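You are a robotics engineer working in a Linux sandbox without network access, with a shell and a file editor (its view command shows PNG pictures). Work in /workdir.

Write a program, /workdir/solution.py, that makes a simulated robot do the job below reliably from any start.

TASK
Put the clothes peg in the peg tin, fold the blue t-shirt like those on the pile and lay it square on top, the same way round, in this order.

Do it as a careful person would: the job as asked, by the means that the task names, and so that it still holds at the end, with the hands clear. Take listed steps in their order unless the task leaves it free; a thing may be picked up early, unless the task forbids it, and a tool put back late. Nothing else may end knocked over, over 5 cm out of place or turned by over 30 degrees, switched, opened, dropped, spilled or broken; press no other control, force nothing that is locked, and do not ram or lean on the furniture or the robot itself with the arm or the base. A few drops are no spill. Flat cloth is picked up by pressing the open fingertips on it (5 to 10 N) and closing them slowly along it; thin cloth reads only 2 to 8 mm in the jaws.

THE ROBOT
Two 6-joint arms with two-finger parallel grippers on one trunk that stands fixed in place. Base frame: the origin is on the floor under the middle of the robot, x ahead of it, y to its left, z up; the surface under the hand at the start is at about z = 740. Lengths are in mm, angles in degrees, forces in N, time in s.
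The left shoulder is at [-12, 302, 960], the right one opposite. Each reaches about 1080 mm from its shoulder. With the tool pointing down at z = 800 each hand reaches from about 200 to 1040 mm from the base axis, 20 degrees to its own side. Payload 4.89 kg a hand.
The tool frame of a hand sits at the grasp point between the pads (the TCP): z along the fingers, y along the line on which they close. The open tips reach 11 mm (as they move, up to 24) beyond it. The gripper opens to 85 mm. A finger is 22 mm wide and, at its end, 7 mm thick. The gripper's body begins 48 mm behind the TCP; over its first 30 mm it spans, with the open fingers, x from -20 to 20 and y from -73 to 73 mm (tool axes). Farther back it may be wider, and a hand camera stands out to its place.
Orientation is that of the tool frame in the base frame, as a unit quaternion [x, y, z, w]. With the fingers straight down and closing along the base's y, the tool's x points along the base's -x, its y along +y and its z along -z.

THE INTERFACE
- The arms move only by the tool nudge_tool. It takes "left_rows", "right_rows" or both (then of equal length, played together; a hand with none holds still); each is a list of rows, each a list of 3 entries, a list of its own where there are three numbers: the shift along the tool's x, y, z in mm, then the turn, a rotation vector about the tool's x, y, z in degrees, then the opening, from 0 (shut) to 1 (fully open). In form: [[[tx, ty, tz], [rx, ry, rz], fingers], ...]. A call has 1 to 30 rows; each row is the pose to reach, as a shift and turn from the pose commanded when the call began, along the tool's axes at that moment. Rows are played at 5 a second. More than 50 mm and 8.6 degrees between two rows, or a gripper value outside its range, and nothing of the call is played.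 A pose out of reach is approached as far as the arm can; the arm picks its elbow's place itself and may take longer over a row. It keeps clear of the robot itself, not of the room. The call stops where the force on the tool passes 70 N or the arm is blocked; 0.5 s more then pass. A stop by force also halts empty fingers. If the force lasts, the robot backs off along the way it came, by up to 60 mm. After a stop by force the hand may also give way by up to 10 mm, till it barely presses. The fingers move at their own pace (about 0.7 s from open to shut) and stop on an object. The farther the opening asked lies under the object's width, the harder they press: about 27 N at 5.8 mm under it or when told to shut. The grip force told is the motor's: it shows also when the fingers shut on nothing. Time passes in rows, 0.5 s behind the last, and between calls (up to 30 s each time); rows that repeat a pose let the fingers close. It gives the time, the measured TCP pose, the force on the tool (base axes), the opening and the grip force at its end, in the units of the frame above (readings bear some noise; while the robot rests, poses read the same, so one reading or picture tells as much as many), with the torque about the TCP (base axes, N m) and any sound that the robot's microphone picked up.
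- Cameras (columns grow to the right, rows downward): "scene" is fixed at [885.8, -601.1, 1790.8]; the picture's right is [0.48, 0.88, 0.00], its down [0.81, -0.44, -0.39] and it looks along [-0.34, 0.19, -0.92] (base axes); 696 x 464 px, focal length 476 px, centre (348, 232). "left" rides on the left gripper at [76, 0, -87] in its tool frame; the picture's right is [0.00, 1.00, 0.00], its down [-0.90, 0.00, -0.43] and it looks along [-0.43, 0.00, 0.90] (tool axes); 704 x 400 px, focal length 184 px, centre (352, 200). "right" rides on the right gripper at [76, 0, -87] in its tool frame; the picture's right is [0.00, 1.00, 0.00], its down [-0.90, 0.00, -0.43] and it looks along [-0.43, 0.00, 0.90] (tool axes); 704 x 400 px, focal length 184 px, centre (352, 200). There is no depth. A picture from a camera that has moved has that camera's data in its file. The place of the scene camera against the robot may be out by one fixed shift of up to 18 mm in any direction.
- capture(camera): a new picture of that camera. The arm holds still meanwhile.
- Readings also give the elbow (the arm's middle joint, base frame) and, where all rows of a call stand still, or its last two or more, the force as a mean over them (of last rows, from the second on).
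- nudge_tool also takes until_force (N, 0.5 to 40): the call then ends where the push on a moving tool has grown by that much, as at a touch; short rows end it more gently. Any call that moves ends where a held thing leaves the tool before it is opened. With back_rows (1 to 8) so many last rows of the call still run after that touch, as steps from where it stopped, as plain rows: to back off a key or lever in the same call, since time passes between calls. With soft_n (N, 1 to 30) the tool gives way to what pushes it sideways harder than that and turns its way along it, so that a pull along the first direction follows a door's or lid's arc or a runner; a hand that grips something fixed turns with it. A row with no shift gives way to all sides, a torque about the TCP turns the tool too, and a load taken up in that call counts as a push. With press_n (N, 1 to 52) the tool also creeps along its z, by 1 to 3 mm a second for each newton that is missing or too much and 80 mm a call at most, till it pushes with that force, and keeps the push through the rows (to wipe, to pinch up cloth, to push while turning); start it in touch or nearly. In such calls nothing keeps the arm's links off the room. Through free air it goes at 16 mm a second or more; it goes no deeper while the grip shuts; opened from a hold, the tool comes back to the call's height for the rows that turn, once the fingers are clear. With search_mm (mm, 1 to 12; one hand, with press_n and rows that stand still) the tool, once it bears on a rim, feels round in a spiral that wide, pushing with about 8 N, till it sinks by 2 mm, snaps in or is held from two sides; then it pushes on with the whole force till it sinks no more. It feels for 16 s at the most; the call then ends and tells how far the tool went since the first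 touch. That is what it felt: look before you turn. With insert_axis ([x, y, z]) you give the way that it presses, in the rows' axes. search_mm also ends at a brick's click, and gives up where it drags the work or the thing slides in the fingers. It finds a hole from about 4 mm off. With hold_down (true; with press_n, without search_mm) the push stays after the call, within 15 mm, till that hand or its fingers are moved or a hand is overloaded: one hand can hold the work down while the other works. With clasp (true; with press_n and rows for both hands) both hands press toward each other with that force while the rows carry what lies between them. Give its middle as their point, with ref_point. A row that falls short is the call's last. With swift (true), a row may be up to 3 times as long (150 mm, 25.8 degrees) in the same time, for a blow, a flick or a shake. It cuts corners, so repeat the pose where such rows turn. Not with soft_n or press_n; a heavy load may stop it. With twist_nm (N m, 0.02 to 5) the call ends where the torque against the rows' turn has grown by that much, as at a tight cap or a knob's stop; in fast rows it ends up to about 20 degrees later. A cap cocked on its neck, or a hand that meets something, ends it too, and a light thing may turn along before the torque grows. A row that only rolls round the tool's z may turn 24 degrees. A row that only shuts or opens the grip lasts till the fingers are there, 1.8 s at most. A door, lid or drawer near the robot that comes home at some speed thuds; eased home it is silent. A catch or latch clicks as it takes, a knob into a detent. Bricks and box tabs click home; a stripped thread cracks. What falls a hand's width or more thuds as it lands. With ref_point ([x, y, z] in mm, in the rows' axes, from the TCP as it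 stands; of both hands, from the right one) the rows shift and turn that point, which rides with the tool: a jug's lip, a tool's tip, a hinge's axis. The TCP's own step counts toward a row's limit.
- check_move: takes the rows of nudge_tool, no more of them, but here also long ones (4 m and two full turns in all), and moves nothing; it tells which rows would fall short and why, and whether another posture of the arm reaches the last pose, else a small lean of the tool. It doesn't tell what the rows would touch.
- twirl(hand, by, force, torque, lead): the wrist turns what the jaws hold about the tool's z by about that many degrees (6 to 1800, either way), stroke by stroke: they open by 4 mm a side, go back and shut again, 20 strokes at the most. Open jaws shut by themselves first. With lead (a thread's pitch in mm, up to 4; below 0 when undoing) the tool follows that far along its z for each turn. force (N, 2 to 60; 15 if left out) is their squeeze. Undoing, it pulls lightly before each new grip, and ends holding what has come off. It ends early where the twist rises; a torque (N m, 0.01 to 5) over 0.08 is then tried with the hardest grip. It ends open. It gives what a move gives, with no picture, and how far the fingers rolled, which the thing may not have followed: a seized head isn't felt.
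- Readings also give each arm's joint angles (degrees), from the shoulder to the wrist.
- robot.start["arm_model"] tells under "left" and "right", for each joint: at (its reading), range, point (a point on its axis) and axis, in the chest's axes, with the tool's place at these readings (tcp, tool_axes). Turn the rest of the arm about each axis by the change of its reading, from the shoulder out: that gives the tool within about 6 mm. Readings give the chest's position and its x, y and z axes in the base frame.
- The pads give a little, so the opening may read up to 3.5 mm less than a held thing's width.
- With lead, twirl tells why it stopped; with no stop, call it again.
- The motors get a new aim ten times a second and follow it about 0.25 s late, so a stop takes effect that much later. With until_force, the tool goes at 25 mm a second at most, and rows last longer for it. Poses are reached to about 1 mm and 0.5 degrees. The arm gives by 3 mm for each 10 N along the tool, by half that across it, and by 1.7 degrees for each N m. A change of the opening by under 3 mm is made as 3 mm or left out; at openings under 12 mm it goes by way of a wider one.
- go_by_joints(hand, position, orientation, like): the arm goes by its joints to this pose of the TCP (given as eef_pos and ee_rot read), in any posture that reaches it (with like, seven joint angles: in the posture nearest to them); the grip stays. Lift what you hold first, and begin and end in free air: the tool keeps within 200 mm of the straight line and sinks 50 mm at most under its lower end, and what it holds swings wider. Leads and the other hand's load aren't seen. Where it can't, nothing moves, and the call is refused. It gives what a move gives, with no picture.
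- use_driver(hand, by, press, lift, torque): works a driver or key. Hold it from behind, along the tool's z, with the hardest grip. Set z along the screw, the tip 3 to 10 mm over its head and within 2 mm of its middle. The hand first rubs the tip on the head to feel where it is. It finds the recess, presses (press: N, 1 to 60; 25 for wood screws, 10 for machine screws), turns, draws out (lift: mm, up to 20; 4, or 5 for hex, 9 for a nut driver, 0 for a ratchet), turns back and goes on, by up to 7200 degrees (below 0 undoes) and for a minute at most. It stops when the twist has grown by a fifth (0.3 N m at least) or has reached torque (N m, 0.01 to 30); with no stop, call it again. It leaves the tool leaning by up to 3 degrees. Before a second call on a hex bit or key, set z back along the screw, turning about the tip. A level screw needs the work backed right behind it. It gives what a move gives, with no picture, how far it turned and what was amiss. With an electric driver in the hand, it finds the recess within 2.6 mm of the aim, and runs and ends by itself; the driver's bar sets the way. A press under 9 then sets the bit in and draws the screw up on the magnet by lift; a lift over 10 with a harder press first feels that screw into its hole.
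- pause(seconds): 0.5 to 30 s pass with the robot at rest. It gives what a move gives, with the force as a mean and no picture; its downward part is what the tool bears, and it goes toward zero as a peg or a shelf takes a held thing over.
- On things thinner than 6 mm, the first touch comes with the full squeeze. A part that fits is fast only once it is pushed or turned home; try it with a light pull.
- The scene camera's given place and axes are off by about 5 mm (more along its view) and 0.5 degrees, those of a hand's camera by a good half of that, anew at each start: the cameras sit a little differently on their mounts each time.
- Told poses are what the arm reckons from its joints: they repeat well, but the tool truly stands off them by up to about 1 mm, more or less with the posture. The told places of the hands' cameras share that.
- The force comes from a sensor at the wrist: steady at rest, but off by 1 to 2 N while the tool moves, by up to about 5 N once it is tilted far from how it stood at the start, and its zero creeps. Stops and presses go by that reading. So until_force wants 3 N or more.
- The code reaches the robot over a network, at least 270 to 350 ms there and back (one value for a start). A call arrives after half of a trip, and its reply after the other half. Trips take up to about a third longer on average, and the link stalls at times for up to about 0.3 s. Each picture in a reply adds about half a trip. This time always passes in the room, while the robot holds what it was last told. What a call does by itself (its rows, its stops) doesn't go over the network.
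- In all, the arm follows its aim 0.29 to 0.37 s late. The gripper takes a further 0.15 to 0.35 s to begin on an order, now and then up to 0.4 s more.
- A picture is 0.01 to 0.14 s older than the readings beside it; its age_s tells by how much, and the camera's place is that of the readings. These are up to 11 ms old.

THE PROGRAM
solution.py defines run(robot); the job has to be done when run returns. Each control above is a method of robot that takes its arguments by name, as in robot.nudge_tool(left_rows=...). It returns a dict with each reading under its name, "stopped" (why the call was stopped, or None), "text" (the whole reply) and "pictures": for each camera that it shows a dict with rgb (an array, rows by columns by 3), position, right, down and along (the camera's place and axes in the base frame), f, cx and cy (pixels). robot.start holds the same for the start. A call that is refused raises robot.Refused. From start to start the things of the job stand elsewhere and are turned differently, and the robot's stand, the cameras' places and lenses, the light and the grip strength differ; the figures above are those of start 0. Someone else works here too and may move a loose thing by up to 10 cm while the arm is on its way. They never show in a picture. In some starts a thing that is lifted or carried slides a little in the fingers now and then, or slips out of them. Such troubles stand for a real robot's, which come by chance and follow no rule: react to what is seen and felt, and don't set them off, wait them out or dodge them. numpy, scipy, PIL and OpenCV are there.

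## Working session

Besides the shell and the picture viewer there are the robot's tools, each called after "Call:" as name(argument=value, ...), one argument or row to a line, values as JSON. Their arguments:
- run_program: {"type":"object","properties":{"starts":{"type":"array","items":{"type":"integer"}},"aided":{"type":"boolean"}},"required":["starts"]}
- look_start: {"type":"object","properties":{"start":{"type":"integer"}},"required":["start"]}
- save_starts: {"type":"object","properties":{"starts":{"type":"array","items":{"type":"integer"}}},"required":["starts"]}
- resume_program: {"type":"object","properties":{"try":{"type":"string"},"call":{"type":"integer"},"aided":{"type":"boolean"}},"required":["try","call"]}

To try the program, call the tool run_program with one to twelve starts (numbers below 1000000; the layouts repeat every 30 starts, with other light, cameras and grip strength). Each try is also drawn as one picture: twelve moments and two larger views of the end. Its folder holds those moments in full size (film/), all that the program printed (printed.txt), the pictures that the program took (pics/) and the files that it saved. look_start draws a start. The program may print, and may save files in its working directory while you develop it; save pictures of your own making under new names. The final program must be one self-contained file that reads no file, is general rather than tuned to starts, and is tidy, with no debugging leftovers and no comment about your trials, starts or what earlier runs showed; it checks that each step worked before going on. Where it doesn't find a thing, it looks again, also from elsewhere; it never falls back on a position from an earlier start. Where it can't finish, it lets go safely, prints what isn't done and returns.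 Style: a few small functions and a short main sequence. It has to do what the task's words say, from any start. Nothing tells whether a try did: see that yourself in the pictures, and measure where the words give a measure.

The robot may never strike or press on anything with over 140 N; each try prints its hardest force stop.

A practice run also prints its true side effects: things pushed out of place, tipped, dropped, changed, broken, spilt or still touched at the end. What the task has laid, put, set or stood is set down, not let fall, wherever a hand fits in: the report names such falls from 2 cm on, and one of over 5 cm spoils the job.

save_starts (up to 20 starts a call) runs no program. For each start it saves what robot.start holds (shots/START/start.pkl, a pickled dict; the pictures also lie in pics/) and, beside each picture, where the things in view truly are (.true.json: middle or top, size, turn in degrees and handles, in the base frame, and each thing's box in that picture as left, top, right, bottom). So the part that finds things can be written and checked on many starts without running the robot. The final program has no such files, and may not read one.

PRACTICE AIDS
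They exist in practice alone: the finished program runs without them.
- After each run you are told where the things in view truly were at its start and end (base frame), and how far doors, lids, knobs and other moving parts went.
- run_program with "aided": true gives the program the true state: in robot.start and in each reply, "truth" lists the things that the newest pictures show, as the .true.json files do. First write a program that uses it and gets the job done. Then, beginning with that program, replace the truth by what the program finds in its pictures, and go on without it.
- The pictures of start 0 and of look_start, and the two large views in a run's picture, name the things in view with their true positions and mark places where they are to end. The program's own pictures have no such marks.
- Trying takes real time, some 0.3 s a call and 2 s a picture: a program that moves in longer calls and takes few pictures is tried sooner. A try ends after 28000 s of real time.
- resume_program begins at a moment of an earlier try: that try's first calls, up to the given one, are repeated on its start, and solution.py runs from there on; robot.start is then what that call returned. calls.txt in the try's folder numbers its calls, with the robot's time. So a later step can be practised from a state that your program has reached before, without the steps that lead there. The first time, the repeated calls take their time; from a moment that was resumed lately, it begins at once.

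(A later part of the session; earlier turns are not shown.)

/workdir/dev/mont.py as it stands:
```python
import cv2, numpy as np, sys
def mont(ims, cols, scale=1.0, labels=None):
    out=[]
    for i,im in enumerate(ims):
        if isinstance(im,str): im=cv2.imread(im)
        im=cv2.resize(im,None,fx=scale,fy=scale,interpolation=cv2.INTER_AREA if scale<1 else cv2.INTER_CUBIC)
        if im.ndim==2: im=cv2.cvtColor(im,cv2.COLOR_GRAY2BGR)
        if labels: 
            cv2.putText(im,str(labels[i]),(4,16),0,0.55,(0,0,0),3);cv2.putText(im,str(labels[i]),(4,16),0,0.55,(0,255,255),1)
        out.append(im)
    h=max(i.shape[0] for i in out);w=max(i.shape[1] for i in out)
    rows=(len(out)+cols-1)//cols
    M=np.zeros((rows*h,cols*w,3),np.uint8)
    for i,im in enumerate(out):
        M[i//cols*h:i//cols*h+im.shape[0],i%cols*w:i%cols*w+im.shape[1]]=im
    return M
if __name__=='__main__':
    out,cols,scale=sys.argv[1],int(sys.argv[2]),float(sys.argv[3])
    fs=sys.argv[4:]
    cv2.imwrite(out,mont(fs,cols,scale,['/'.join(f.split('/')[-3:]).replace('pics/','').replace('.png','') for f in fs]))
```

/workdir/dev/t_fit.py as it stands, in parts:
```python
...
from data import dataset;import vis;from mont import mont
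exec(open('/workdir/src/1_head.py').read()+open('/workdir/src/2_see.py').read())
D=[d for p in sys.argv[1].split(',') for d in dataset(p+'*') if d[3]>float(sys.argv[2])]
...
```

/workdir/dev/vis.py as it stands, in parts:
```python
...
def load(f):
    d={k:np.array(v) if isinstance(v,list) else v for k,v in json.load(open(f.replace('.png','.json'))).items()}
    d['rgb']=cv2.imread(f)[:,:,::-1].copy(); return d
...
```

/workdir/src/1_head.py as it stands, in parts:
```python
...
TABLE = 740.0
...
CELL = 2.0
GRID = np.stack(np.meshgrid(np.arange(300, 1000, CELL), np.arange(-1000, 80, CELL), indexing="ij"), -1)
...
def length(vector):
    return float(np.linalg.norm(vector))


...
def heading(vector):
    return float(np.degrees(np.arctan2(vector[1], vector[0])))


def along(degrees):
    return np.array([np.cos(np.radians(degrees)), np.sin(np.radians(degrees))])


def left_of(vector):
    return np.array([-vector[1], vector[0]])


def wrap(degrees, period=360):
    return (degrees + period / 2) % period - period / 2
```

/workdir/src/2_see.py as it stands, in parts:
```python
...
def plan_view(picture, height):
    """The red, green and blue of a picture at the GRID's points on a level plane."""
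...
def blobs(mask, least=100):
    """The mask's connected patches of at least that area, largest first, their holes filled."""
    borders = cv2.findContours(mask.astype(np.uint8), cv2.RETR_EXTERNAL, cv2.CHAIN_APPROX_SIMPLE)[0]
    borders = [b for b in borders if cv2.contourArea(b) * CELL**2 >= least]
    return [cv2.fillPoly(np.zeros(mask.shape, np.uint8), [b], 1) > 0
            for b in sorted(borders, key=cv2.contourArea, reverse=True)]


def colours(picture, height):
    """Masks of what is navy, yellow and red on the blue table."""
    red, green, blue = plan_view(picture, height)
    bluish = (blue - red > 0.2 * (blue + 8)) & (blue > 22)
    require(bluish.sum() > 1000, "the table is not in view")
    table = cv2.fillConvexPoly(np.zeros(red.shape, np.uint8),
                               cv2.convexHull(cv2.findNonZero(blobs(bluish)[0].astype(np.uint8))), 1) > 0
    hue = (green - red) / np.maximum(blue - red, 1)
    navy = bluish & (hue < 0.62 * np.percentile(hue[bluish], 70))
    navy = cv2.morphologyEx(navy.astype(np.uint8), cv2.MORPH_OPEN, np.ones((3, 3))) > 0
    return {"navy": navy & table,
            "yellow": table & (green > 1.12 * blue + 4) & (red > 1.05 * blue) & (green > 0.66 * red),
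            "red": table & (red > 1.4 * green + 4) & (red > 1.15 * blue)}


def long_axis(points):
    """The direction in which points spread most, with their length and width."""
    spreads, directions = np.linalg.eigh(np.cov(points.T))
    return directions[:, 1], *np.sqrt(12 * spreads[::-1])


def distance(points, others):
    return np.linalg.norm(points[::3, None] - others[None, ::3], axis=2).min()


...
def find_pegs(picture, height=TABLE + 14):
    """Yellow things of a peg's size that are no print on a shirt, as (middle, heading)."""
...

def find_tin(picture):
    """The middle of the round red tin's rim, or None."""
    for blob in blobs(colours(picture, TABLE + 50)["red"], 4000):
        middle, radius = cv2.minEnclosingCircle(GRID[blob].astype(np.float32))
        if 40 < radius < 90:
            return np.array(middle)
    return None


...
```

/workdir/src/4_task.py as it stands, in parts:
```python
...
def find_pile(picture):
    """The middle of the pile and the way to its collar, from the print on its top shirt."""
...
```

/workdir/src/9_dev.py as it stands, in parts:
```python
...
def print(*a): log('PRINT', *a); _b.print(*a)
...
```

```bash
cd /workdir && cat dev/t_find.py dev/mix.py dev/pv.py dev/vis.py; for s in 3 18; do python dev/mock.py $s 2>&1 | tail -5; done; cut -c1-200 /tmp/mock_start18/log.txt | head -30
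```

```text
import sys,json,glob;sys.path.insert(0,'/workdir/dev')
import vis
exec(''.join(open(f).read() for f in sorted(glob.glob('/workdir/src/[1-4]_*.py'))))
for s in range(30):
    T={}
    for c in['scene','left','right']:
        for t in json.load(open(f'/workdir/shots/{s}/pics/000_{c}.true.json'))['things']:
            if t['name']!='folded t-shirt' or t['centre'][2]>760: T[t['name']]=t
    o=[s]
    for c in('left','right'):
        p=vis.load(f'/workdir/shots/{s}/pics/000_{c}.png')
        try:
            o+=[c[0],[(np.round(m-T['clothes peg']['centre'][:2]).tolist(),round(wrap(a-T['clothes peg']['yaw'],180))) for m,a in find_pegs(p)]]
            if c=='right':
                r=find_pile(p);t=T['folded t-shirt']
                if r: u=along(t['yaw']+90);d=r[0]-t['centre'][:2];o+=['pile',round(d@u),round(d@left_of(u)),round(heading(r[1])-t['yaw']-90,1)]
        except Setback as e: o+=[e]
    print(*o)
for f in sorted(glob.glob('/workdir/runs/008*/pics/*_right.png')):
    p=vis.load(f)
    if p['position'][2]<1250: continue
    s=int(f.split('start')[1].split('/')[0])
    if s==globals().get('last'): continue
    last=s;T={}
    for c in['scene','left','right']:
        for t in json.load(open(f'/workdir/shots/{s}/pics/000_{c}.true.json'))['things']:
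            if t['name']!='folded t-shirt' or t['centre'][2]>760: T[t['name']]=t
    r=find_pile(p);t=T['folded t-shirt'];o=[s]
    if r: u=along(t['yaw']+90);d=r[0]-t['centre'][:2];o+=['pile',round(d@u),round(d@left_of(u)),round(heading(r[1])-t['yaw']-90,1)]
    tn=find_tin(p);print(*o,'tin',None if tn is None else np.round(tn-T['peg tin']['centre'][:2]),find_pegs(p))
"""mix.py run [n]: last n pictures of a run: right cam overviews as top views, others raw"""
import sys,glob;sys.path.insert(0,'/workdir/dev')
from vis import *;from mont import mont
fs=sorted(glob.glob(f'/workdir/runs/{sys.argv[1]}*/pics/*.png'))
sel=sys.argv[2] if len(sys.argv)>2 else ''
if sel.isdigit(): fs=fs[-int(sel):]
elif sel: fs=[f for f in fs if any(s in f.split('/')[-1] for s in sel.split(','))]
ims=[]
for f in fs:
    p=load(f)
    if 'scene' in f or p['position'][2]<1000: im=p['rgb']
    elif p['position'][1]<-600: im=grid(topview(p,782,0.8),0.8)[480:980,950:1450]
    else: im=grid(topview(p,742,1.0),1.0)[260:790,50:690]
    ims.append(np.clip(255*(im/255.)**0.75,0,255).astype(np.uint8)[:,:,::-1].copy())
cv2.imwrite('/tmp/a.png',mont(ims,min(len(ims),2 if len(ims)==4 else 3),1 if len(ims)<3 else 0.8,[f.split('/')[-1] for f in fs]))
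"""pv.py file:z:cx:cy ... : enlarged top views about a point"""
import sys;sys.path.insert(0,'/workdir/dev')
from vis import *;from mont import mont
def pv(f,z,cx,cy,half=160,res=0.6):
    p=load(f);xs=np.arange(cx+half,cx-half,-res);ys=np.arange(cy+half,cy-half,-res)
    G=np.stack(np.broadcast_arrays(xs[:,None],ys[None,:],z),-1)
    uv=np.nan_to_num(project(p,G),nan=-9).astype(np.float32)-0.5
    im=cv2.remap(np.ascontiguousarray(p['rgb']),uv[...,0],uv[...,1],cv2.INTER_CUBIC)
    im=np.clip(255*(im/255.)**0.75,0,255).astype(np.uint8)
    for x in range(300,1000,50):
        r=int((cx+half-x)/res)
        if 0<=r<len(xs): im[r,::6]=255;cv2.putText(im,str(x),(0,r),0,0.4,(255,255,0))
    for y in range(-1000,100,50):
        c=int((cy+half-y)/res)
        if 0<=c<len(ys): im[::6,c]=255;cv2.putText(im,str(y),(c,len(xs)-4),0,0.4,(255,255,0))
    return im[:,:,::-1].copy()
if __name__=='__main__':
    A=[a.split(':') for a in sys.argv[1:]]
    cv2.imwrite('/tmp/a.png',mont([pv(a[0],*map(float,a[1:])) for a in A],min(3,len(A))))
import numpy as np, cv2, json
X0,X1,Y0,Y1=280,1100,-1020,140
def load(f):
    d={k:np.array(v) if isinstance(v,list) else v for k,v in json.load(open(f.replace('.png','.json'))).items()}
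    d['rgb']=cv2.imread(f)[:,:,::-1].copy(); return d
def project(p,P):
    d=np.asarray(P,float)-p['position']; z=d@p['along']
    z=np.where(z>1,z,np.nan)
    return np.stack([p['cx']+p['f']*(d@p['right'])/z,p['cy']+p['f']*(d@p['down'])/z],-1)
def topview(p,z=742,res=2.0):
    # image up = +x, image left = +y
    xs=np.arange(X1,X0,-res);ys=np.arange(Y1,Y0,-res)
    G=np.stack(np.broadcast_arrays(xs[:,None],ys[None,:],z),-1)
    uv=np.nan_to_num(project(p,G),nan=-9).astype(np.float32)-0.5
    return cv2.remap(np.ascontiguousarray(p['rgb']),uv[...,0],uv[...,1],cv2.INTER_LINEAR)
def grid(im,res=2.0):
    im=im.copy()
    for x in range(300,1100,100):
        r=int((X1-x)/res); im[r,::4]=255; cv2.putText(im,str(x),(0,r),0,0.35,(255,255,0))
    for y in range(-1000,140,100):
        c=int((Y1-y)/res); im[::4,c]=255; cv2.putText(im,str(y),(c,10),0,0.35,(255,255,0))
    return im
def xy(r,c,res=2.0): return np.stack([X1-np.asarray(r)*res,Y1-np.asarray(c)*res],-1)
def clothmask(p,res=2.0,z=742):
    im=cv2.GaussianBlur(topview(p,z,res).astype(np.float32),(0,0),1.0)
    R,C=np.mgrid[:im.shape[0],:im.shape[1]]; P=xy(R,C,res)
    area=(P[...,0]>345)&(P[...,0]<1000)&(P[...,1]<62)&(P[...,1]>-660)&(im.sum(-1)>0)
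    r,g,b=im[...,0],im[...,1],im[...,2]
    blue=(b-r)/(b+8)>0.2
    h=(g-r)/np.maximum(b-r,1)
    ht=np.percentile(h[area&blue],70)
    m=area&blue&(h<ht*0.62)&(b>22)
    m=cv2.morphologyEx(m.astype(np.uint8),cv2.MORPH_OPEN,np.ones((3,3)))
    n,l,st,_=cv2.connectedComponentsWithStats(m)
    if n<2: return m>0,h,ht
    return l==1+np.argmax(st[1:,4]),h,ht
Setback: the tin is not to be seen
Setback: the tin is not to be seen
Setback: the tin is not to be seen
Not done: the peg is not in the tin, and the t-shirt is not folded.
time 101
Setback: the tin is not to be seen
Setback: the tin is not to be seen
Setback: the tin is not to be seen
Not done: the peg is not in the tin, and the t-shirt is not folded.
time 101
#1 [0 t=2] overview<search l [420, 130, 1130, 0, 0, 0] F[0, 0, 0] g85.0/0 r [620, -280, 1213, 0, 0, 0] F[0, 0, 0] g85.0/0 gap314/262 
#2 cap right [[551, -437, 741], [531, -386, 742], [548, -278, 741], [616, -433, 741]] [559.0, -364.0, 796.0] 0.18 857.0
#3 [0 t=5] look_down_on<search r [576, -600, 1150, 0, 0, 0] F[0, 0, 0] g85.0/0 gap534/262 
#4 cap right [[551, -437, 741], [531, -386, 742], [548, -278, 741], [616, -433, 741]] [559.0, -364.0, 796.0] 0.18 857.0
#5 [0 t=9] look_down_on<search r [776, -150, 1150, 0, 0, 0] F[0, 0, 0] g85.0/0 gap280/210 
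#6 cap right [[551, -437, 741], [531, -386, 742], [548, -278, 741], [616, -433, 741]] [559.0, -364.0, 796.0] 0.18 857.0
#7 [0 t=13] look_down_on<search r [776, -750, 1150, 0, 0, 0] F[0, 0, 0] g85.0/0 gap606/262 
#8 cap right [[551, -437, 741], [531, -386, 742], [548, -278, 741], [616, -433, 741]] [559.0, -364.0, 796.0] 0.18 857.0
#9 [0 t=17] look_down_on<search r [526, -150, 1150, 0, 0, 0] F[0, 0, 0] g85.0/0 gap170/262 
#10 cap right [[551, -437, 741], [531, -386, 742], [548, -278, 741], [616, -433, 741]] [559.0, -364.0, 796.0] 0.18 857.0
PRINT Setback: the tin is not to be seen
#11 [0 t=19] let_go<set_down l [420, 130, 1130, 0, 0, 0] F[0, 0, 0] g51.0/0 r [526, -150, 1150, 0, 0, 0] F[0, 0, 0] g51.0/0 gap170/262 
#12 [0 t=21] let_go<set_down l [420, 130, 1300, 0, 0, 0] F[0, 0, 0] g51.0/0 r [526, -150, 1320, 0, 0, 0] F[0, 0, 0] g51.0/0 gap170/354 
#13 [0 t=23] overview<search l [420, 130, 1130, 0, 0, 0] F[0, 0, 0] g85.0/0 r [620, -280, 1213, 0, 0, 0] F[0, 0, 0] g85.0/0 gap314/262 
#14 cap right [[551, -437, 741], [531, -386, 742], [548, -278, 741], [616, -433, 741]] [559.0, -364.0, 796.0] 0.18 857.0
#15 [0 t=25] look_down_on<search r [576, -600, 1150, 0, 0, 0] F[0, 0, 0] g85.0/0 gap534/262 
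#16 cap right [[551, -437, 741], [531, -386, 742], [548, -278, 741], [616, -433, 741]] [559.0, -364.0, 796.0] 0.18 857.0
#17 [0 t=29] look_down_on<search r [776, -150, 1150, 0, 0, 0] F[0, 0, 0] g85.0/0 gap280/210 
#18 cap right [[551, -437, 741], [531, -386, 742], [548, -278, 741], [616, -433, 741]] [559.0, -364.0, 796.0] 0.18 857.0
#19 [0 t=33] look_down_on<search r [776, -750, 1150, 0, 0, 0] F[0, 0, 0] g85.0/0 gap606/262 
#20 cap right [[551, -437, 741], [531, -386, 742], [548, -278, 741], [616, -433, 741]] [559.0, -364.0, 796.0] 0.18 857.0
#21 [0 t=37] look_down_on<search r [526, -150, 1150, 0, 0, 0] F[0, 0, 0] g85.0/0 gap170/262 
#22 cap right [[551, -437, 741], [531, -386, 742], [548, -278, 741], [616, -433, 741]] [559.0, -364.0, 796.0] 0.18 857.0
PRINT Setback: the tin is not to be seen
#23 [0 t=39] let_go<set_down l [420, 130, 1130, 0, 0, 0] F[0, 0, 0] g51.0/0 r [526, -150, 1150, 0, 0, 0] F[0, 0, 0] g51.0/0 gap170/262 
#24 [0 t=41] let_go<set_down l [420, 130, 1300, 0, 0, 0] F[0, 0, 0] g51.0/0 r [526, -150, 1320, 0, 0, 0] F[0, 0, 0] g51.0/0 gap170/354 
#25 [0 t=43] overview<search l [420, 130, 1130, 0, 0, 0] F[0, 0, 0] g85.0/0 r [620, -280, 1213, 0, 0, 0] F[0, 0, 0] g85.0/0 gap314/262 
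#26 cap right [[551, -437, 741], [531, -386, 742], [548, -278, 741], [616, -433, 741]] [559.0, -364.0, 796.0] 0.18 857.0
#27 [0 t=46] look_down_on<search r [576, -600, 1150, 0, 0, 0] F[0, 0, 0] g85.0/0 gap534/262 
#28 cap right [[551, -437, 741], [531, -386, 742], [548, -278, 741], [616, -433, 741]] [559.0, -364.0, 796.0] 0.18 857.0
```

View /workdir/start0/pics/000_scene.png

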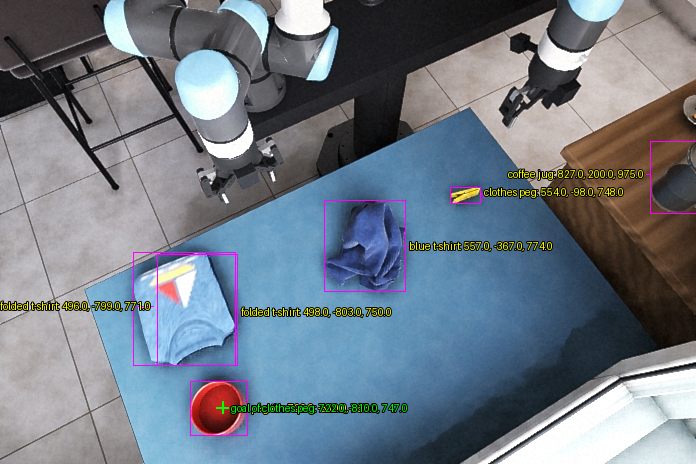

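```bash
cd /workdir && ls runs; ls runs/008_start*/pics | head -40; cat > dev/t_find.py <<'E'
import sys,json,glob;sys.path.insert(0,'/workdir/dev')
import vis
exec(''.join(open(f).read() for f in sorted(glob.glob('/workdir/src/[1-4]_*.py'))))
def truth(s):
    T={}
    for c in['scene','left','right']:
        for t in json.load(open(f'/workdir/shots/{s%30}/pics/000_{c}.true.json'))['things']:
            if t['name']!='folded t-shirt' or t['centre'][2]>760 or t['name'] not in T: T[t['name']]=t
    return T
if __name__=='__main__':
  for s in range(30):
    T=truth(s);o=[s]
    for c in('left','right'):
        p=vis.load(f'/workdir/shots/{s}/pics/000_{c}.png')
        try:
            o+=[c[0],[(np.round(m-T['clothes peg']['centre'][:2]).tolist(),round(wrap(a-T['clothes peg']['yaw'],180))) for m,a in find_pegs(p)]]
            if c=='right':
                r=find_pile(p);t=T['folded t-shirt']
                if r: u=along(t['yaw']+90);d=r[0]-t['centre'][:2];o+=['pile',round(d@u),round(d@left_of(u)),round(heading(r[1])-t['yaw']-90,1)]
        except (Setback,KeyError) as e: o+=[e]
    print(*o)
  for f in sorted(glob.glob('/workdir/runs/008*/pics/*_right.png')):
    p=vis.load(f)
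    if p['position'][2]<1250: continue
    s=int(f.split('start')[1].split('/')[0])
    if s==globals().get('last'): continue
    last=s;T=truth(s)
    r=find_pile(p);t=T['folded t-shirt'];o=[s,f[-13:],p['position'].round()]
    if r: u=along(t['yaw']+90);d=r[0]-t['centre'][:2];o+=['pile',round(d@u),round(d@left_of(u)),round(heading(r[1])-t['yaw']-90,1)]
    tn=find_tin(p);print(*o,'tin',None if tn is None else np.round(tn-T['peg tin']['centre'][:2]),find_pegs(p))
E
python dev/t_find.py
```

```text
003_start11
004_start0
005_start0
005_start1
005_start2
005_start4
006_start0
006_start1
006_start14
006_start2
006_start3
006_start4
006_start5
006_start6
007_start0
007_start1
007_start14
007_start2
007_start3
007_start4
007_start5
007_start6
008_start0
008_start1
008_start10
008_start13
008_start14
008_start18
008_start2
008_start3
008_start4
008_start5
008_start6
008_start7
009_start18
010_start18
011_start18
012_start18
013_start18
014_start18
015_start18
016_start18
runs/008_start0/pics:
000_left.json
000_left.png
000_right.json
000_right.png
000_scene.json
000_scene.png
004_right.json
004_right.png
013_right.json
013_right.png
020_left.json
020_left.png
034_right.json
034_right.png
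047_right.json
047_right.png
059_right.json
059_right.png
072_right.json
072_right.png

runs/008_start1/pics:
000_left.json
000_left.png
000_right.json
000_right.png
000_scene.json
000_scene.png
004_right.json
004_right.png
013_right.json
013_right.png
020_left.json
020_left.png
034_right.json
034_right.png
040_left.json
040_left.png
053_right.json
0 l [([-1.0, 2.0], 1)] r [([1.0, 1.0], -2)] pile -2 3 -0.2
1 l [([-4.0, -2.0], 0)] r [] pile -2 4 0.6
2 l [([-4.0, -1.0], -1)] r [([-3.0, -10.0], 2)] pile 0 3 0.5
3 l [([1.0, 0.0], -1)] r [([1.0, -6.0], -5)] pile -1 12 0.2
4 l [([-6.0, 0.0], 1)] r [([-9.0, -4.0], 0), ([-105.0, -709.0], 15)]
5 l [([3.0, -0.0], 1)] r []
6 l [([0.0, 1.0], 1)] r [([-2.0, -8.0], -8), ([-82.0, -702.0], -32)]
7 l [([-2.0, 5.0], 1)] r [] pile -2 2 -0.5
8 l [([2.0, -1.0], -1), ([26.0, -306.0], -78)] r [([-1.0, -12.0], -5)] pile 1 0 1.2
9 l [([2.0, 4.0], 0)] r [([-3.0, 2.0], -13)] pile -3 6 0.2
10 l [([-1.0, -4.0], 1)] r [([-2.0, -7.0], -2)] 'folded t-shirt'
11 l [([2.0, 2.0], 0)] r [] pile -3 4 -0.5
12 l [([-1.0, -4.0], 1)] r [([-6.0, -3.0], -2)] 'folded t-shirt'
13 l [([-2.0, 1.0], 0)] r [([5.0, -5.0], -5), ([-92.0, -765.0], -25)]
14 l [([-3.0, 2.0], 0)] r [([-6.0, -10.0], -9)] pile -3 6 0.7
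15 l [([1.0, 1.0], 0)] r [] pile -5 1 -0.3
16 l [([-2.0, 0.0], 0)] r [([-2.0, -4.0], -3)] pile 1 3 1.5
17 l [([-3.0, 0.0], -1)] r [([-4.0, -3.0], -2)] pile -2 6 1.5
18 l [([1.0, -2.0], 1)] r [([1.0, -1.0], -1)] pile 2 7 1.7
19 l [([-2.0, 1.0], 0)] r [] pile -2 6 0.3
20 l [([-3.0, 1.0], 0)] r [([-4.0, 2.0], -2)] pile 0 7 1.6
21 l [([-5.0, -0.0], -1)] r [([-9.0, -2.0], -17)] pile 0 7 1.5
22 l [([1.0, 2.0], 0)] r [([-4.0, -9.0], 1)] pile 0 12 1.2
23 l [([-3.0, 1.0], 0)] r [([-13.0, -14.0], 4)] pile -2 2 1.6
24 l [([-1.0, -0.0], 0)] r [([-7.0, 4.0], -2)] 'folded t-shirt'
25 l [([-2.0, 3.0], 0)] r [([8.0, -8.0], -4)]
26 l [([-1.0, -2.0], 0)] r [([2.0, -10.0], -4)] pile 3 9 1.1
27 l [([-5.0, -2.0], 0)] r [] pile 2 2 -0.8
28 l [([-1.0, -0.0], 1)] r [] pile -4 1 -0.5
29 l [([1.0, 1.0], 0)] r [([-9.0, -2.0], -4)] pile -6 12 1.1
0 013_right.png [ 544. -279. 1301.] tin [-6. 15.] [(array([ 720.20971109, -826.46210066]), 78.13619627475842), (array([ 408.27690212, -817.31787652]), 85.65817921981807)]
1 013_right.png [ 548. -278. 1300.] tin [-7. 22.] [(array([ 402.46036947, -814.80411892]), 92.6000268677708)]Traceback (most recent call last):
  File "/workdir/dev/t_find.py", line 28, in <module>
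    r=find_pile(p);t=T['folded t-shirt'];o=[s,f[-13:],p['position'].round()]
                     ~^^^^^^^^^^^^^^^^^^
KeyError: 'folded t-shirt'
```

```bash
cd /workdir && cat > /tmp/t.py <<'E'
import sys;sys.path.insert(0,'/workdir/dev')
from t_find import *
from mont import mont
ims=[]
for f in ['runs/008_start0/pics/013_right.png','runs/008_start1/pics/013_right.png','runs/008_start4/pics/013_right.png','shots/4/pics/000_right.png','shots/13/pics/000_right.png','shots/25/pics/000_right.png']:
    p=vis.load('/workdir/'+f)
    pl=plan_view(p,782).transpose(1,2,0);m=colours(p,782)
    a=np.clip(pl,0,255).astype(np.uint8)[::-1,::-1,::-1];b=np.dstack([m['navy'],m['yellow'],m['red']|m['yellow']]).astype(np.uint8)[::-1,::-1]*255
    ims.append(cv2.resize(np.hstack([a[100:,300:],b[100:,300:]]),None,fx=1.3,fy=1.3))
cv2.imwrite('/tmp/a.png',mont(ims,2))
E
python /tmp/t.py
```

```text
(no output)
```

View /tmp/a.png

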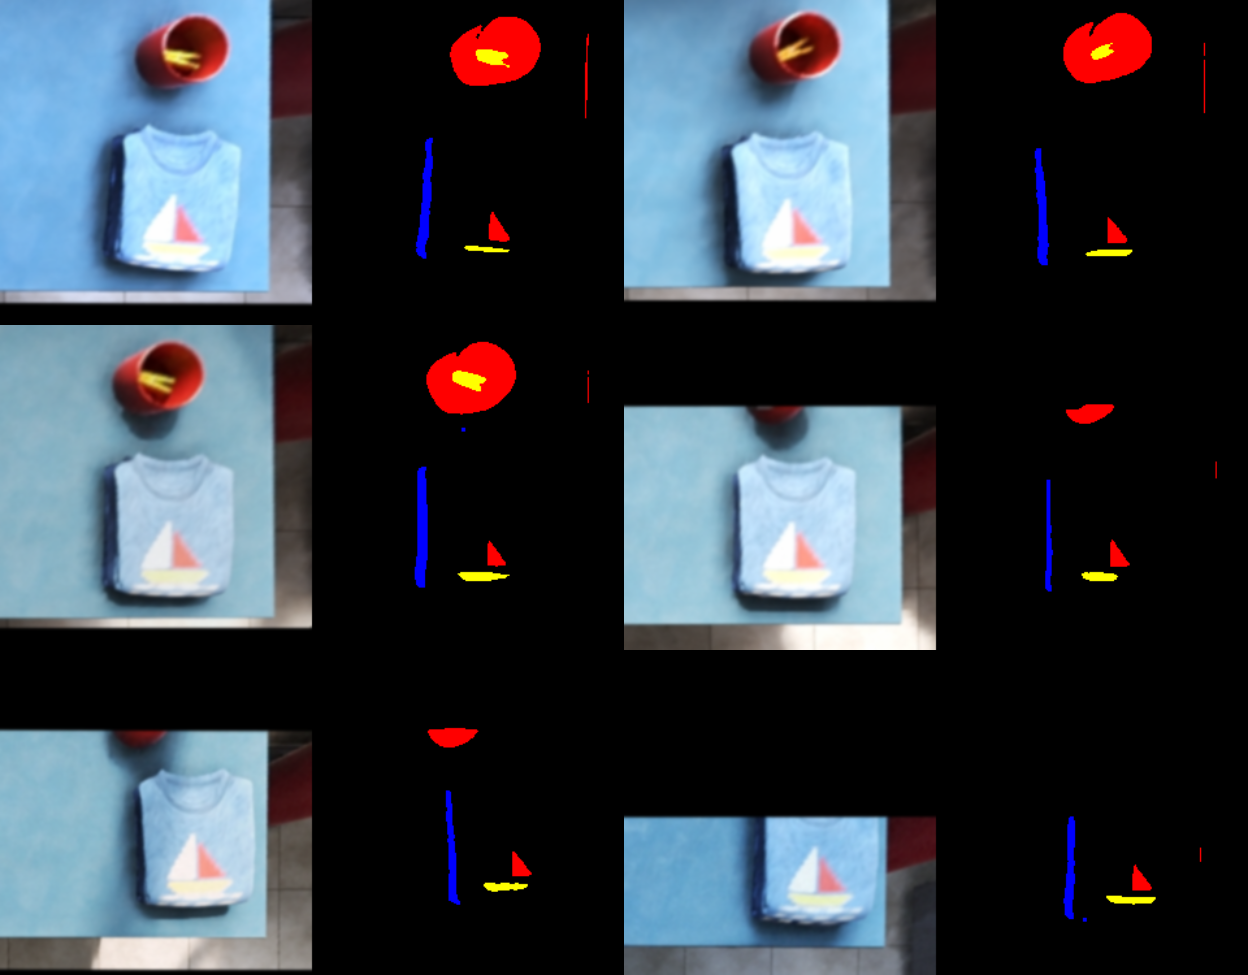

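```bash
cd /workdir && cat > /tmp/t.py <<'E'
import sys;sys.path.insert(0,'/workdir/dev')
from t_find import *
for s in range(30):
    p=vis.load(f'/workdir/shots/{s}/pics/000_right.png')
    pl=plan_view(p,782).transpose(1,2,0);m=colours(p,782)
    b=[b for b in blobs(m['red'],500) if GRID[b].mean(0)[0]<600 and GRID[b].mean(0)[1]>-900 and GRID[b].mean(0)[1]<-700]
    if not b: print(s,'no sail');continue
    c=GRID[b[0]].mean(0)
    def at(d):
        i=((c+d-GRID[0,0])/2).round().astype(int);return pl[i[0]-1:i[0]+2,i[1]-1:i[1]+2].mean((0,1)).round().astype(int)
    print(s,b[0].sum()*4,'sail',at((0,0)),'hull',at((-38,18)),'white',at((0,36)),'shirt',at((60,-20)))
E
python /tmp/t.py
```

```text
0 996 sail [245 120 125] hull [238 240 215] white [246 253 255] shirt [142 195 246]
1 960 sail [254 123 115] hull [254 252 200] white [255 255 255] shirt [151 198 237]
2 1080 sail [236  96  96] hull [242 237 174] white [254 254 254] shirt [114 177 225]
3 860 sail [254 134 143] hull [246 246 222] white [254 255 254] shirt [152 205 250]
4 736 sail [254 158 140] hull [255 254 227] white [254 254 254] shirt [183 218 245]
5 no sail
6 684 sail [254 149 145] hull [253 255 244] white [255 255 255] shirt [182 233 254]
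7 1084 sail [235  94  87] hull [234 218 157] white [249 242 237] shirt [0 0 0]
8 1228 sail [250  91  81] hull [242 231 158] white [254 254 255] shirt [114 163 209]
9 960 sail [253 125 121] hull [250 246 205] white [255 255 255] shirt [155 204 240]
10 912 sail [247 133 112] hull [248 241 198] white [248 244 243] shirt [160 195 216]
11 948 sail [222 106 104] hull [214 210 185] white [223 223 220] shirt [ 65  89 107]
12 960 sail [254 144 128] hull [254 249 200] white [253 250 239] shirt [185 206 225]
13 684 sail [247 156 141] hull [249 241 216] white [249 241 239] shirt [181 212 234]
14 952 sail [211  97  99] hull [203 205 179] white [218 225 234] shirt [118 167 209]
15 1228 sail [206  70  62] hull [199 181 125] white [232 222 212] shirt [0 0 0]
16 1160 sail [229  95  91] hull [225 216 169] white [249 253 253] shirt [117 165 210]
17 960 sail [254 132 126] hull [253 252 215] white [255 255 255] shirt [157 204 243]
18 1172 sail [222  88  85] hull [220 222 176] white [245 255 255] shirt [100 155 211]
19 944 sail [240 100  96] hull [228 218 194] white [251 245 243] shirt [0 0 0]
20 992 sail [253 126 120] hull [255 255 210] white [255 255 255] shirt [160 222 253]
21 1008 sail [239 111 111] hull [232 230 195] white [249 254 255] shirt [137 187 229]
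22 824 sail [245 138 124] hull [244 240 216] white [245 244 244] shirt [163 199 224]
23 784 sail [254 152 137] hull [255 254 213] white [255 255 254] shirt [177 216 243]
24 1012 sail [249 115 112] hull [244 235 185] white [255 254 251] shirt [143 189 225]
25 712 sail [232 134 141] hull [223 234 219] white [232 244 247] shirt [139 197 237]
26 984 sail [222 101 102] hull [215 221 198] white [231 241 246] shirt [118 177 224]
27 792 sail [254 145 145] hull [252 253 222] white [254 254 254] shirt [156 214 251]
28 1092 sail [249 101  97] hull [245 236 171] white [255 255 254] shirt [0 0 0]
29 1024 sail [245 110 106] hull [239 234 192] white [254 255 255] shirt [137 188 227]
```

```bash
cd /workdir && python - <<'E'
import re
s=open('src/2_see.py').read()
a=s.index('def distance(points');b=s.index('def find_tin')
s=s[:a]+'''def find_sails(picture, height):
    return [GRID[b].mean(0) for b in blobs(colours(picture, height)["red"], 400) if b.sum() * CELL**2 < 2500]


def find_boats(picture, height):
    """The printed boats in view, each as the middle of its hull and the way to its collar."""
    red, green, blue = plan_view(picture, height)
    boats = []
    for sail in find_sails(picture, height):
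        yellowness = (green - blue - 0.4 * abs(red - green)) * (np.linalg.norm(GRID - sail, axis=2) < 90)
        for hull in (GRID[b] for b in blobs(yellowness > max(2, 0.4 * yellowness.max()), 400)[:1]):
            keel, size, _ = long_axis(hull)
            rise = left_of(keel) @ (sail - hull.mean(0))
            if size > 60 and 20 < abs(rise) < 55:
                boats.append((hull.mean(0), left_of(keel) * np.sign(rise)))
    return boats


def find_pegs(picture, height=TABLE + 14):
    """Yellow things of a peg's size as (middle, heading), those least like a shirt's print first."""
    masks = colours(picture, height)
    sails = find_sails(picture, height)
    shirt = np.any(blobs(masks["navy"], 8000) + [np.zeros_like(masks["navy"])], axis=0)
    to_shirt = cv2.distanceTransform(np.uint8(~shirt), cv2.DIST_L2, 3)
    pegs = []
    yellow = cv2.morphologyEx(masks["yellow"].astype(np.uint8), cv2.MORPH_CLOSE, np.ones((5, 5)))
    for blob in sorted(blobs(yellow, 300), key=lambda b: -to_shirt[b].mean()):
        points = GRID[blob]
        axis, size, width = long_axis(points)
        ends = np.percentile(points @ axis, (1, 99))
        middle = points.mean(0) + axis * (ends.mean() - points.mean(0) @ axis)
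        printed = shirt[blob].mean() > 0.5 or any(length(middle - sail) < 65 for sail in sails)
        if 45 < size < 90 and width < 36 and not printed:
            pegs.append((middle, heading(axis)))
    return pegs


'''+s[b:]
s=s.replace('"red": table & (red > 1.4 * green + 4) & (red > 1.15 * blue)}','"red": table & (red > 1.25 * green + 4) & (red > 1.15 * blue) & (green < 1.5 * blue + 20)}')
open('src/2_see.py','w').write(s)
s=open('dev/t_find.py').read()
s=s.replace("t=T['folded t-shirt']","t=T.get('folded t-shirt')").replace("if r: u","if r and t: u").replace("np.round(tn-T['peg tin']['centre'][:2])","np.round(tn-T.get('peg tin',{'centre':[0,0]})['centre'][:2])")
open('dev/t_find.py','w').write(s)
E
python dev/t_find.py
```

```text
0 l [([-1.0, 2.0], 1)] r [([1.0, 1.0], -2)] pile -2 3 -0.1
1 l [([-4.0, -2.0], 0)] r [] pile -2 4 0.2
2 l [([-4.0, -1.0], -1)] r [([-3.0, -10.0], 2)] pile 1 2 0.5
3 l [([1.0, 0.0], -1)] r [([1.0, -6.0], -5)] pile -1 13 0.5
4 l [([-6.0, 0.0], 1)] r [([-9.0, -4.0], 0)] pile -6 1 0.9
5 l [([3.0, -0.0], 1)] r []
6 l [([0.0, 1.0], 1)] r [([-2.0, -8.0], -8)] pile 0 5 -0.0
7 l [([-2.0, 5.0], 1)] r [] pile -2 2 -0.5
8 l [([2.0, -1.0], -1), ([26.0, -306.0], -78)] r [([-1.0, -12.0], -5)] pile 1 -1 0.9
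9 l [([2.0, 4.0], 0)] r [([-3.0, 2.0], -13)] pile -3 7 0.5
10 l [([-1.0, -4.0], 1)] r [([-2.0, -7.0], -2)]
11 l [([2.0, 2.0], 0)] r [] pile -3 4 -0.8
12 l [([-1.0, -4.0], 1)] r [([-6.0, -3.0], -2)]
13 l [([-2.0, 1.0], 0)] r [([5.0, -5.0], -5)] pile 5 14 0.7
14 l [([-3.0, 2.0], 0)] r [([-6.0, -10.0], -9)] pile -3 6 0.5
15 l [([1.0, 1.0], 0)] r [] pile -5 1 -0.5
16 l [([-2.0, 0.0], 0)] r [([-2.0, -4.0], -3)] pile 1 3 1.1
17 l [([-3.0, 0.0], -1)] r [([-4.0, -3.0], -2)] pile -2 6 1.6
18 l [([1.0, -2.0], 1)] r [([1.0, -1.0], -1)] pile 2 5 0.2
19 l [([-2.0, 1.0], 0)] r [] pile -2 6 0.1
20 l [([-3.0, 1.0], 0)] r [([-4.0, 2.0], -2)] pile 0 7 1.6
21 l [([-5.0, -0.0], -1)] r [([-9.0, -2.0], -17)] pile 0 6 1.0
22 l [([1.0, 2.0], 0)] r [([-4.0, -9.0], 1)] pile 0 12 1.5
23 l [([-3.0, 1.0], 0)] r [([-13.0, -14.0], 4)] pile -3 3 1.4
24 l [([-1.0, -0.0], 0)] r [([-7.0, 4.0], -2)]
25 l [([-2.0, 3.0], 0)] r [([8.0, -8.0], -4)] pile 3 9 -0.0
26 l [([-1.0, -2.0], 0)] r [([2.0, -10.0], -4)] pile 3 9 1.0
27 l [([-5.0, -2.0], 0)] r [] pile 3 2 0.0
28 l [([-1.0, -0.0], 1)] r [] pile -4 1 -0.4
29 l [([1.0, 1.0], 0)] r [([-9.0, -2.0], -4)] pile -7 12 1.9
0 013_right.png [ 544. -279. 1301.] pile -3 3 0.6 tin [-6. 14.] [(array([ 720.20971109, -826.46210066]), 78.13619627475842)]
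1 013_right.png [ 548. -278. 1300.] pile 4 8 1.9 tin [-4. 22.] []
10 013_right.png [ 541. -282. 1301.] tin [-4.  5.] [(array([ 718.05207243, -753.30090912]), 94.3586291021048)]
13 013_right.png [ 546. -279. 1300.] pile 8 18 1.0 tin [-3. 25.] [(array([ 730.24573729, -758.63212447]), 121.12769615928167)]
14 013_right.png [ 546. -278. 1300.] pile -1 7 1.9 tin [-11.  17.] [(array([ 710.11347439, -782.81547309]), 101.84993335972565)]
18 013_right.png [ 544. -278. 1300.] pile 4 5 0.2 tin [-5. 15.] [(array([ 724.88337244, -749.03467849]), 90.3883223539398)]
2 013_right.png [ 542. -282. 1301.] pile 2 5 0.6 tin [-8. 16.] [(array([ 724.87468145, -751.79387861]), 61.13911218990848)]
3 013_right.png [ 546. -281. 1301.] pile 3 20 1.4 tin [-13.  26.] [(array([ 721.10701569, -752.90153543]), 109.13037890145095)]
4 013_right.png [ 545. -280. 1301.] pile -5 -2 1.2 tin [-5. 10.] [(array([ 723.27084164, -787.5135392 ]), 73.87981933575192)]
5 013_right.png [ 546. -280. 1302.] tin [ 0. 20.] [(array([ 725.85936958, -810.63969121]), 98.10163632220234)]
6 013_right.png [ 541. -281. 1302.] pile 7 10 1.2 tin [ 1. 24.] [(array([ 726.48835349, -793.90283328]), 118.45164998523944)]
7 013_right.png [ 543. -280. 1300.] pile 8 16 1.5 tin [-6. 26.] [(array([ 720.10503364, -792.26228576]), 81.42952391368142)]
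numpy/_core/_methods.py:134: RuntimeWarning: overflow encountered in reduce
  ret = umr_sum(arr, axis, dtype, out, keepdims, where=where)
```

```bash
cd /workdir && cat > /tmp/t.py <<'E'
import sys;sys.path.insert(0,'/workdir/dev')
from t_find import *
from mont import mont
ims=[]
for f in ['shots/5/pics/000_right.png','runs/008_start5/pics/013_right.png','shots/3/pics/000_right.png','shots/22/pics/000_right.png']:
    p=vis.load('/workdir/'+f)
    pl=plan_view(p,782).transpose(1,2,0);m=colours(p,782)
    a=np.clip(pl,0,255).astype(np.uint8)[::-1,::-1,::-1];b=np.dstack([m['navy'],m['yellow'],m['red']|m['yellow']]).astype(np.uint8)[::-1,::-1]*255
    ims.append(cv2.resize(np.hstack([a[100:,300:],b[100:,300:]]),None,fx=1.3,fy=1.3))
cv2.imwrite('/tmp/a.png',mont(ims,2))
for s in (3,5,13,22,29,0):
    for c in['scene','right']:
        print(s,c,[(t['centre'],t['yaw'],t['size']) for t in json.load(open(f'/workdir/shots/{s}/pics/000_{c}.true.json'))['things'] if 'folded' in t['name']])
p=vis.load('/workdir/shots/5/pics/000_right.png');pl=plan_view(p,782).transpose(1,2,0)
i=np.unravel_index(np.argmax((pl[...,0]-pl[...,1])[:150,40:200]),(150,160));print(pl[i[0],i[1]+40],GRID[i[0],i[1]+40])
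E
python /tmp/t.py
```

```text
3 scene [([497.0, -839.0, 771.0], -86.0, [189.0, 229.0, 21.0]), ([501.0, -835.0, 750.0], -87.0, [189.0, 229.0, 21.0])]
3 right [([497.0, -839.0, 771.0], -86.0, [189.0, 229.0, 21.0]), ([501.0, -835.0, 750.0], -87.0, [189.0, 229.0, 21.0])]
5 scene [([498.0, -812.0, 771.0], -93.0, [189.0, 229.0, 21.0]), ([500.0, -815.0, 750.0], -94.0, [189.0, 229.0, 21.0])]
5 right [([498.0, -812.0, 771.0], -93.0, [189.0, 229.0, 21.0]), ([500.0, -815.0, 750.0], -94.0, [189.0, 229.0, 21.0])]
13 scene [([509.0, -836.0, 771.0], -89.0, [189.0, 229.0, 21.0]), ([512.0, -835.0, 750.0], -90.0, [189.0, 229.0, 21.0])]
13 right [([509.0, -836.0, 771.0], -89.0, [189.0, 229.0, 21.0]), ([512.0, -835.0, 750.0], -90.0, [189.0, 229.0, 21.0])]
22 scene [([510.0, -828.0, 771.0], -91.0, [189.0, 229.0, 21.0]), ([512.0, -829.0, 750.0], -92.0, [189.0, 229.0, 21.0])]
22 right [([510.0, -828.0, 771.0], -91.0, [189.0, 229.0, 21.0]), ([512.0, -829.0, 750.0], -92.0, [189.0, 229.0, 21.0])]
29 scene [([485.0, -775.0, 771.0], -89.0, [189.0, 229.0, 21.0]), ([488.0, -773.0, 750.0], -90.0, [189.0, 229.0, 21.0])]
29 right [([485.0, -775.0, 771.0], -89.0, [189.0, 229.0, 21.0]), ([488.0, -773.0, 750.0], -90.0, [189.0, 229.0, 21.0])]
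0 scene [([496.0, -799.0, 771.0], -95.0, [189.0, 229.0, 21.0]), ([498.0, -803.0, 750.0], -96.0, [189.0, 229.0, 21.0])]
0 right [([496.0, -799.0, 771.0], -95.0, [189.0, 229.0, 21.0]), ([498.0, -803.0, 750.0], -96.0, [189.0, 229.0, 21.0])]
[216.09834 157.52924 155.27333] [ 432. -828.]
```

View /tmp/a.png

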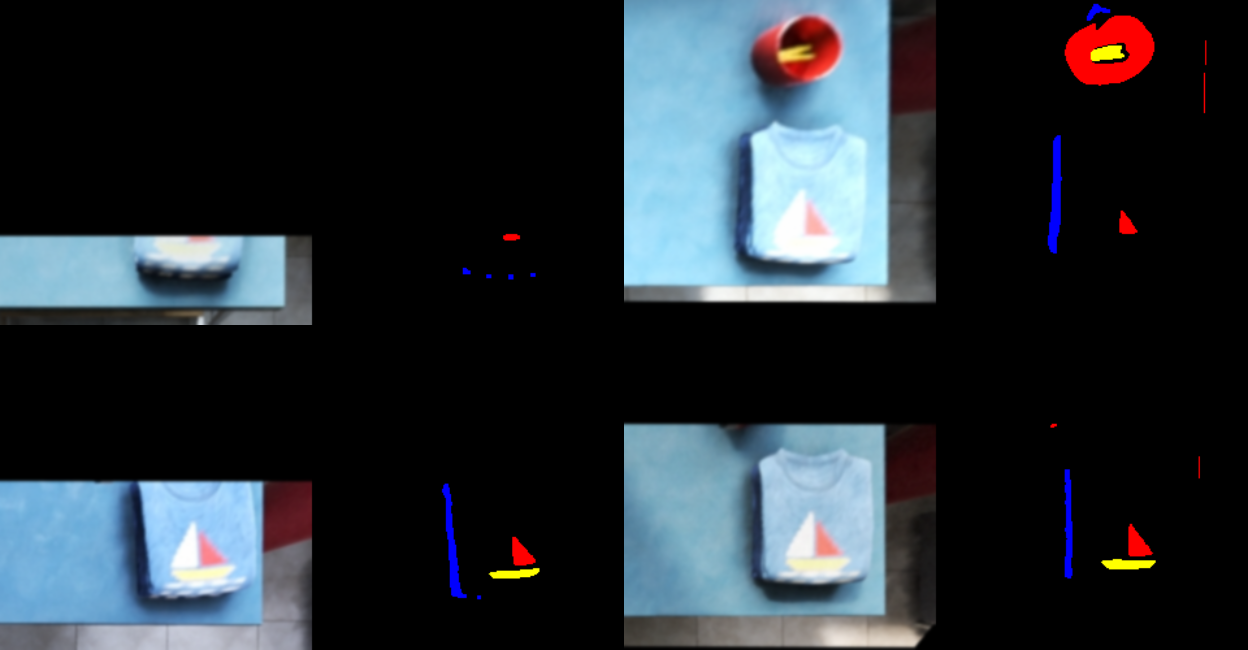

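```bash
cd /workdir && ls runs/015_start18/pics runs/016_start18/pics | grep png; python dev/pv.py shots/18/pics/000_right.png:782:490:-800:130:0.4 shots/2/pics/000_right.png:782:490:-800:130:0.4; python - <<'E'
import json
for s in (18,2): print([(t['centre'],t['yaw']) for t in json.load(open(f'/workdir/shots/{s}/pics/000_right.true.json'))['things'] if 'folded' in t['name']],json.load(open(f'/workdir/shots/{s}/pics/000_right.json'))['position'])
E
```

```text
098_left.png
099_scene.png
102_scene.png
103_right.png
107_right.png
108_scene.png
108_right.png
115_scene.png
117_scene.png
121_right.png
[([502.0, -777.0, 771.0], -92.0), ([504.0, -778.0, 750.0], -93.0)] [442.1, -561.3, 1130.1]
[([502.0, -779.0, 771.0], -86.0), ([507.0, -776.0, 750.0], -87.0)] [454.6, -594.3, 1100.3]
```

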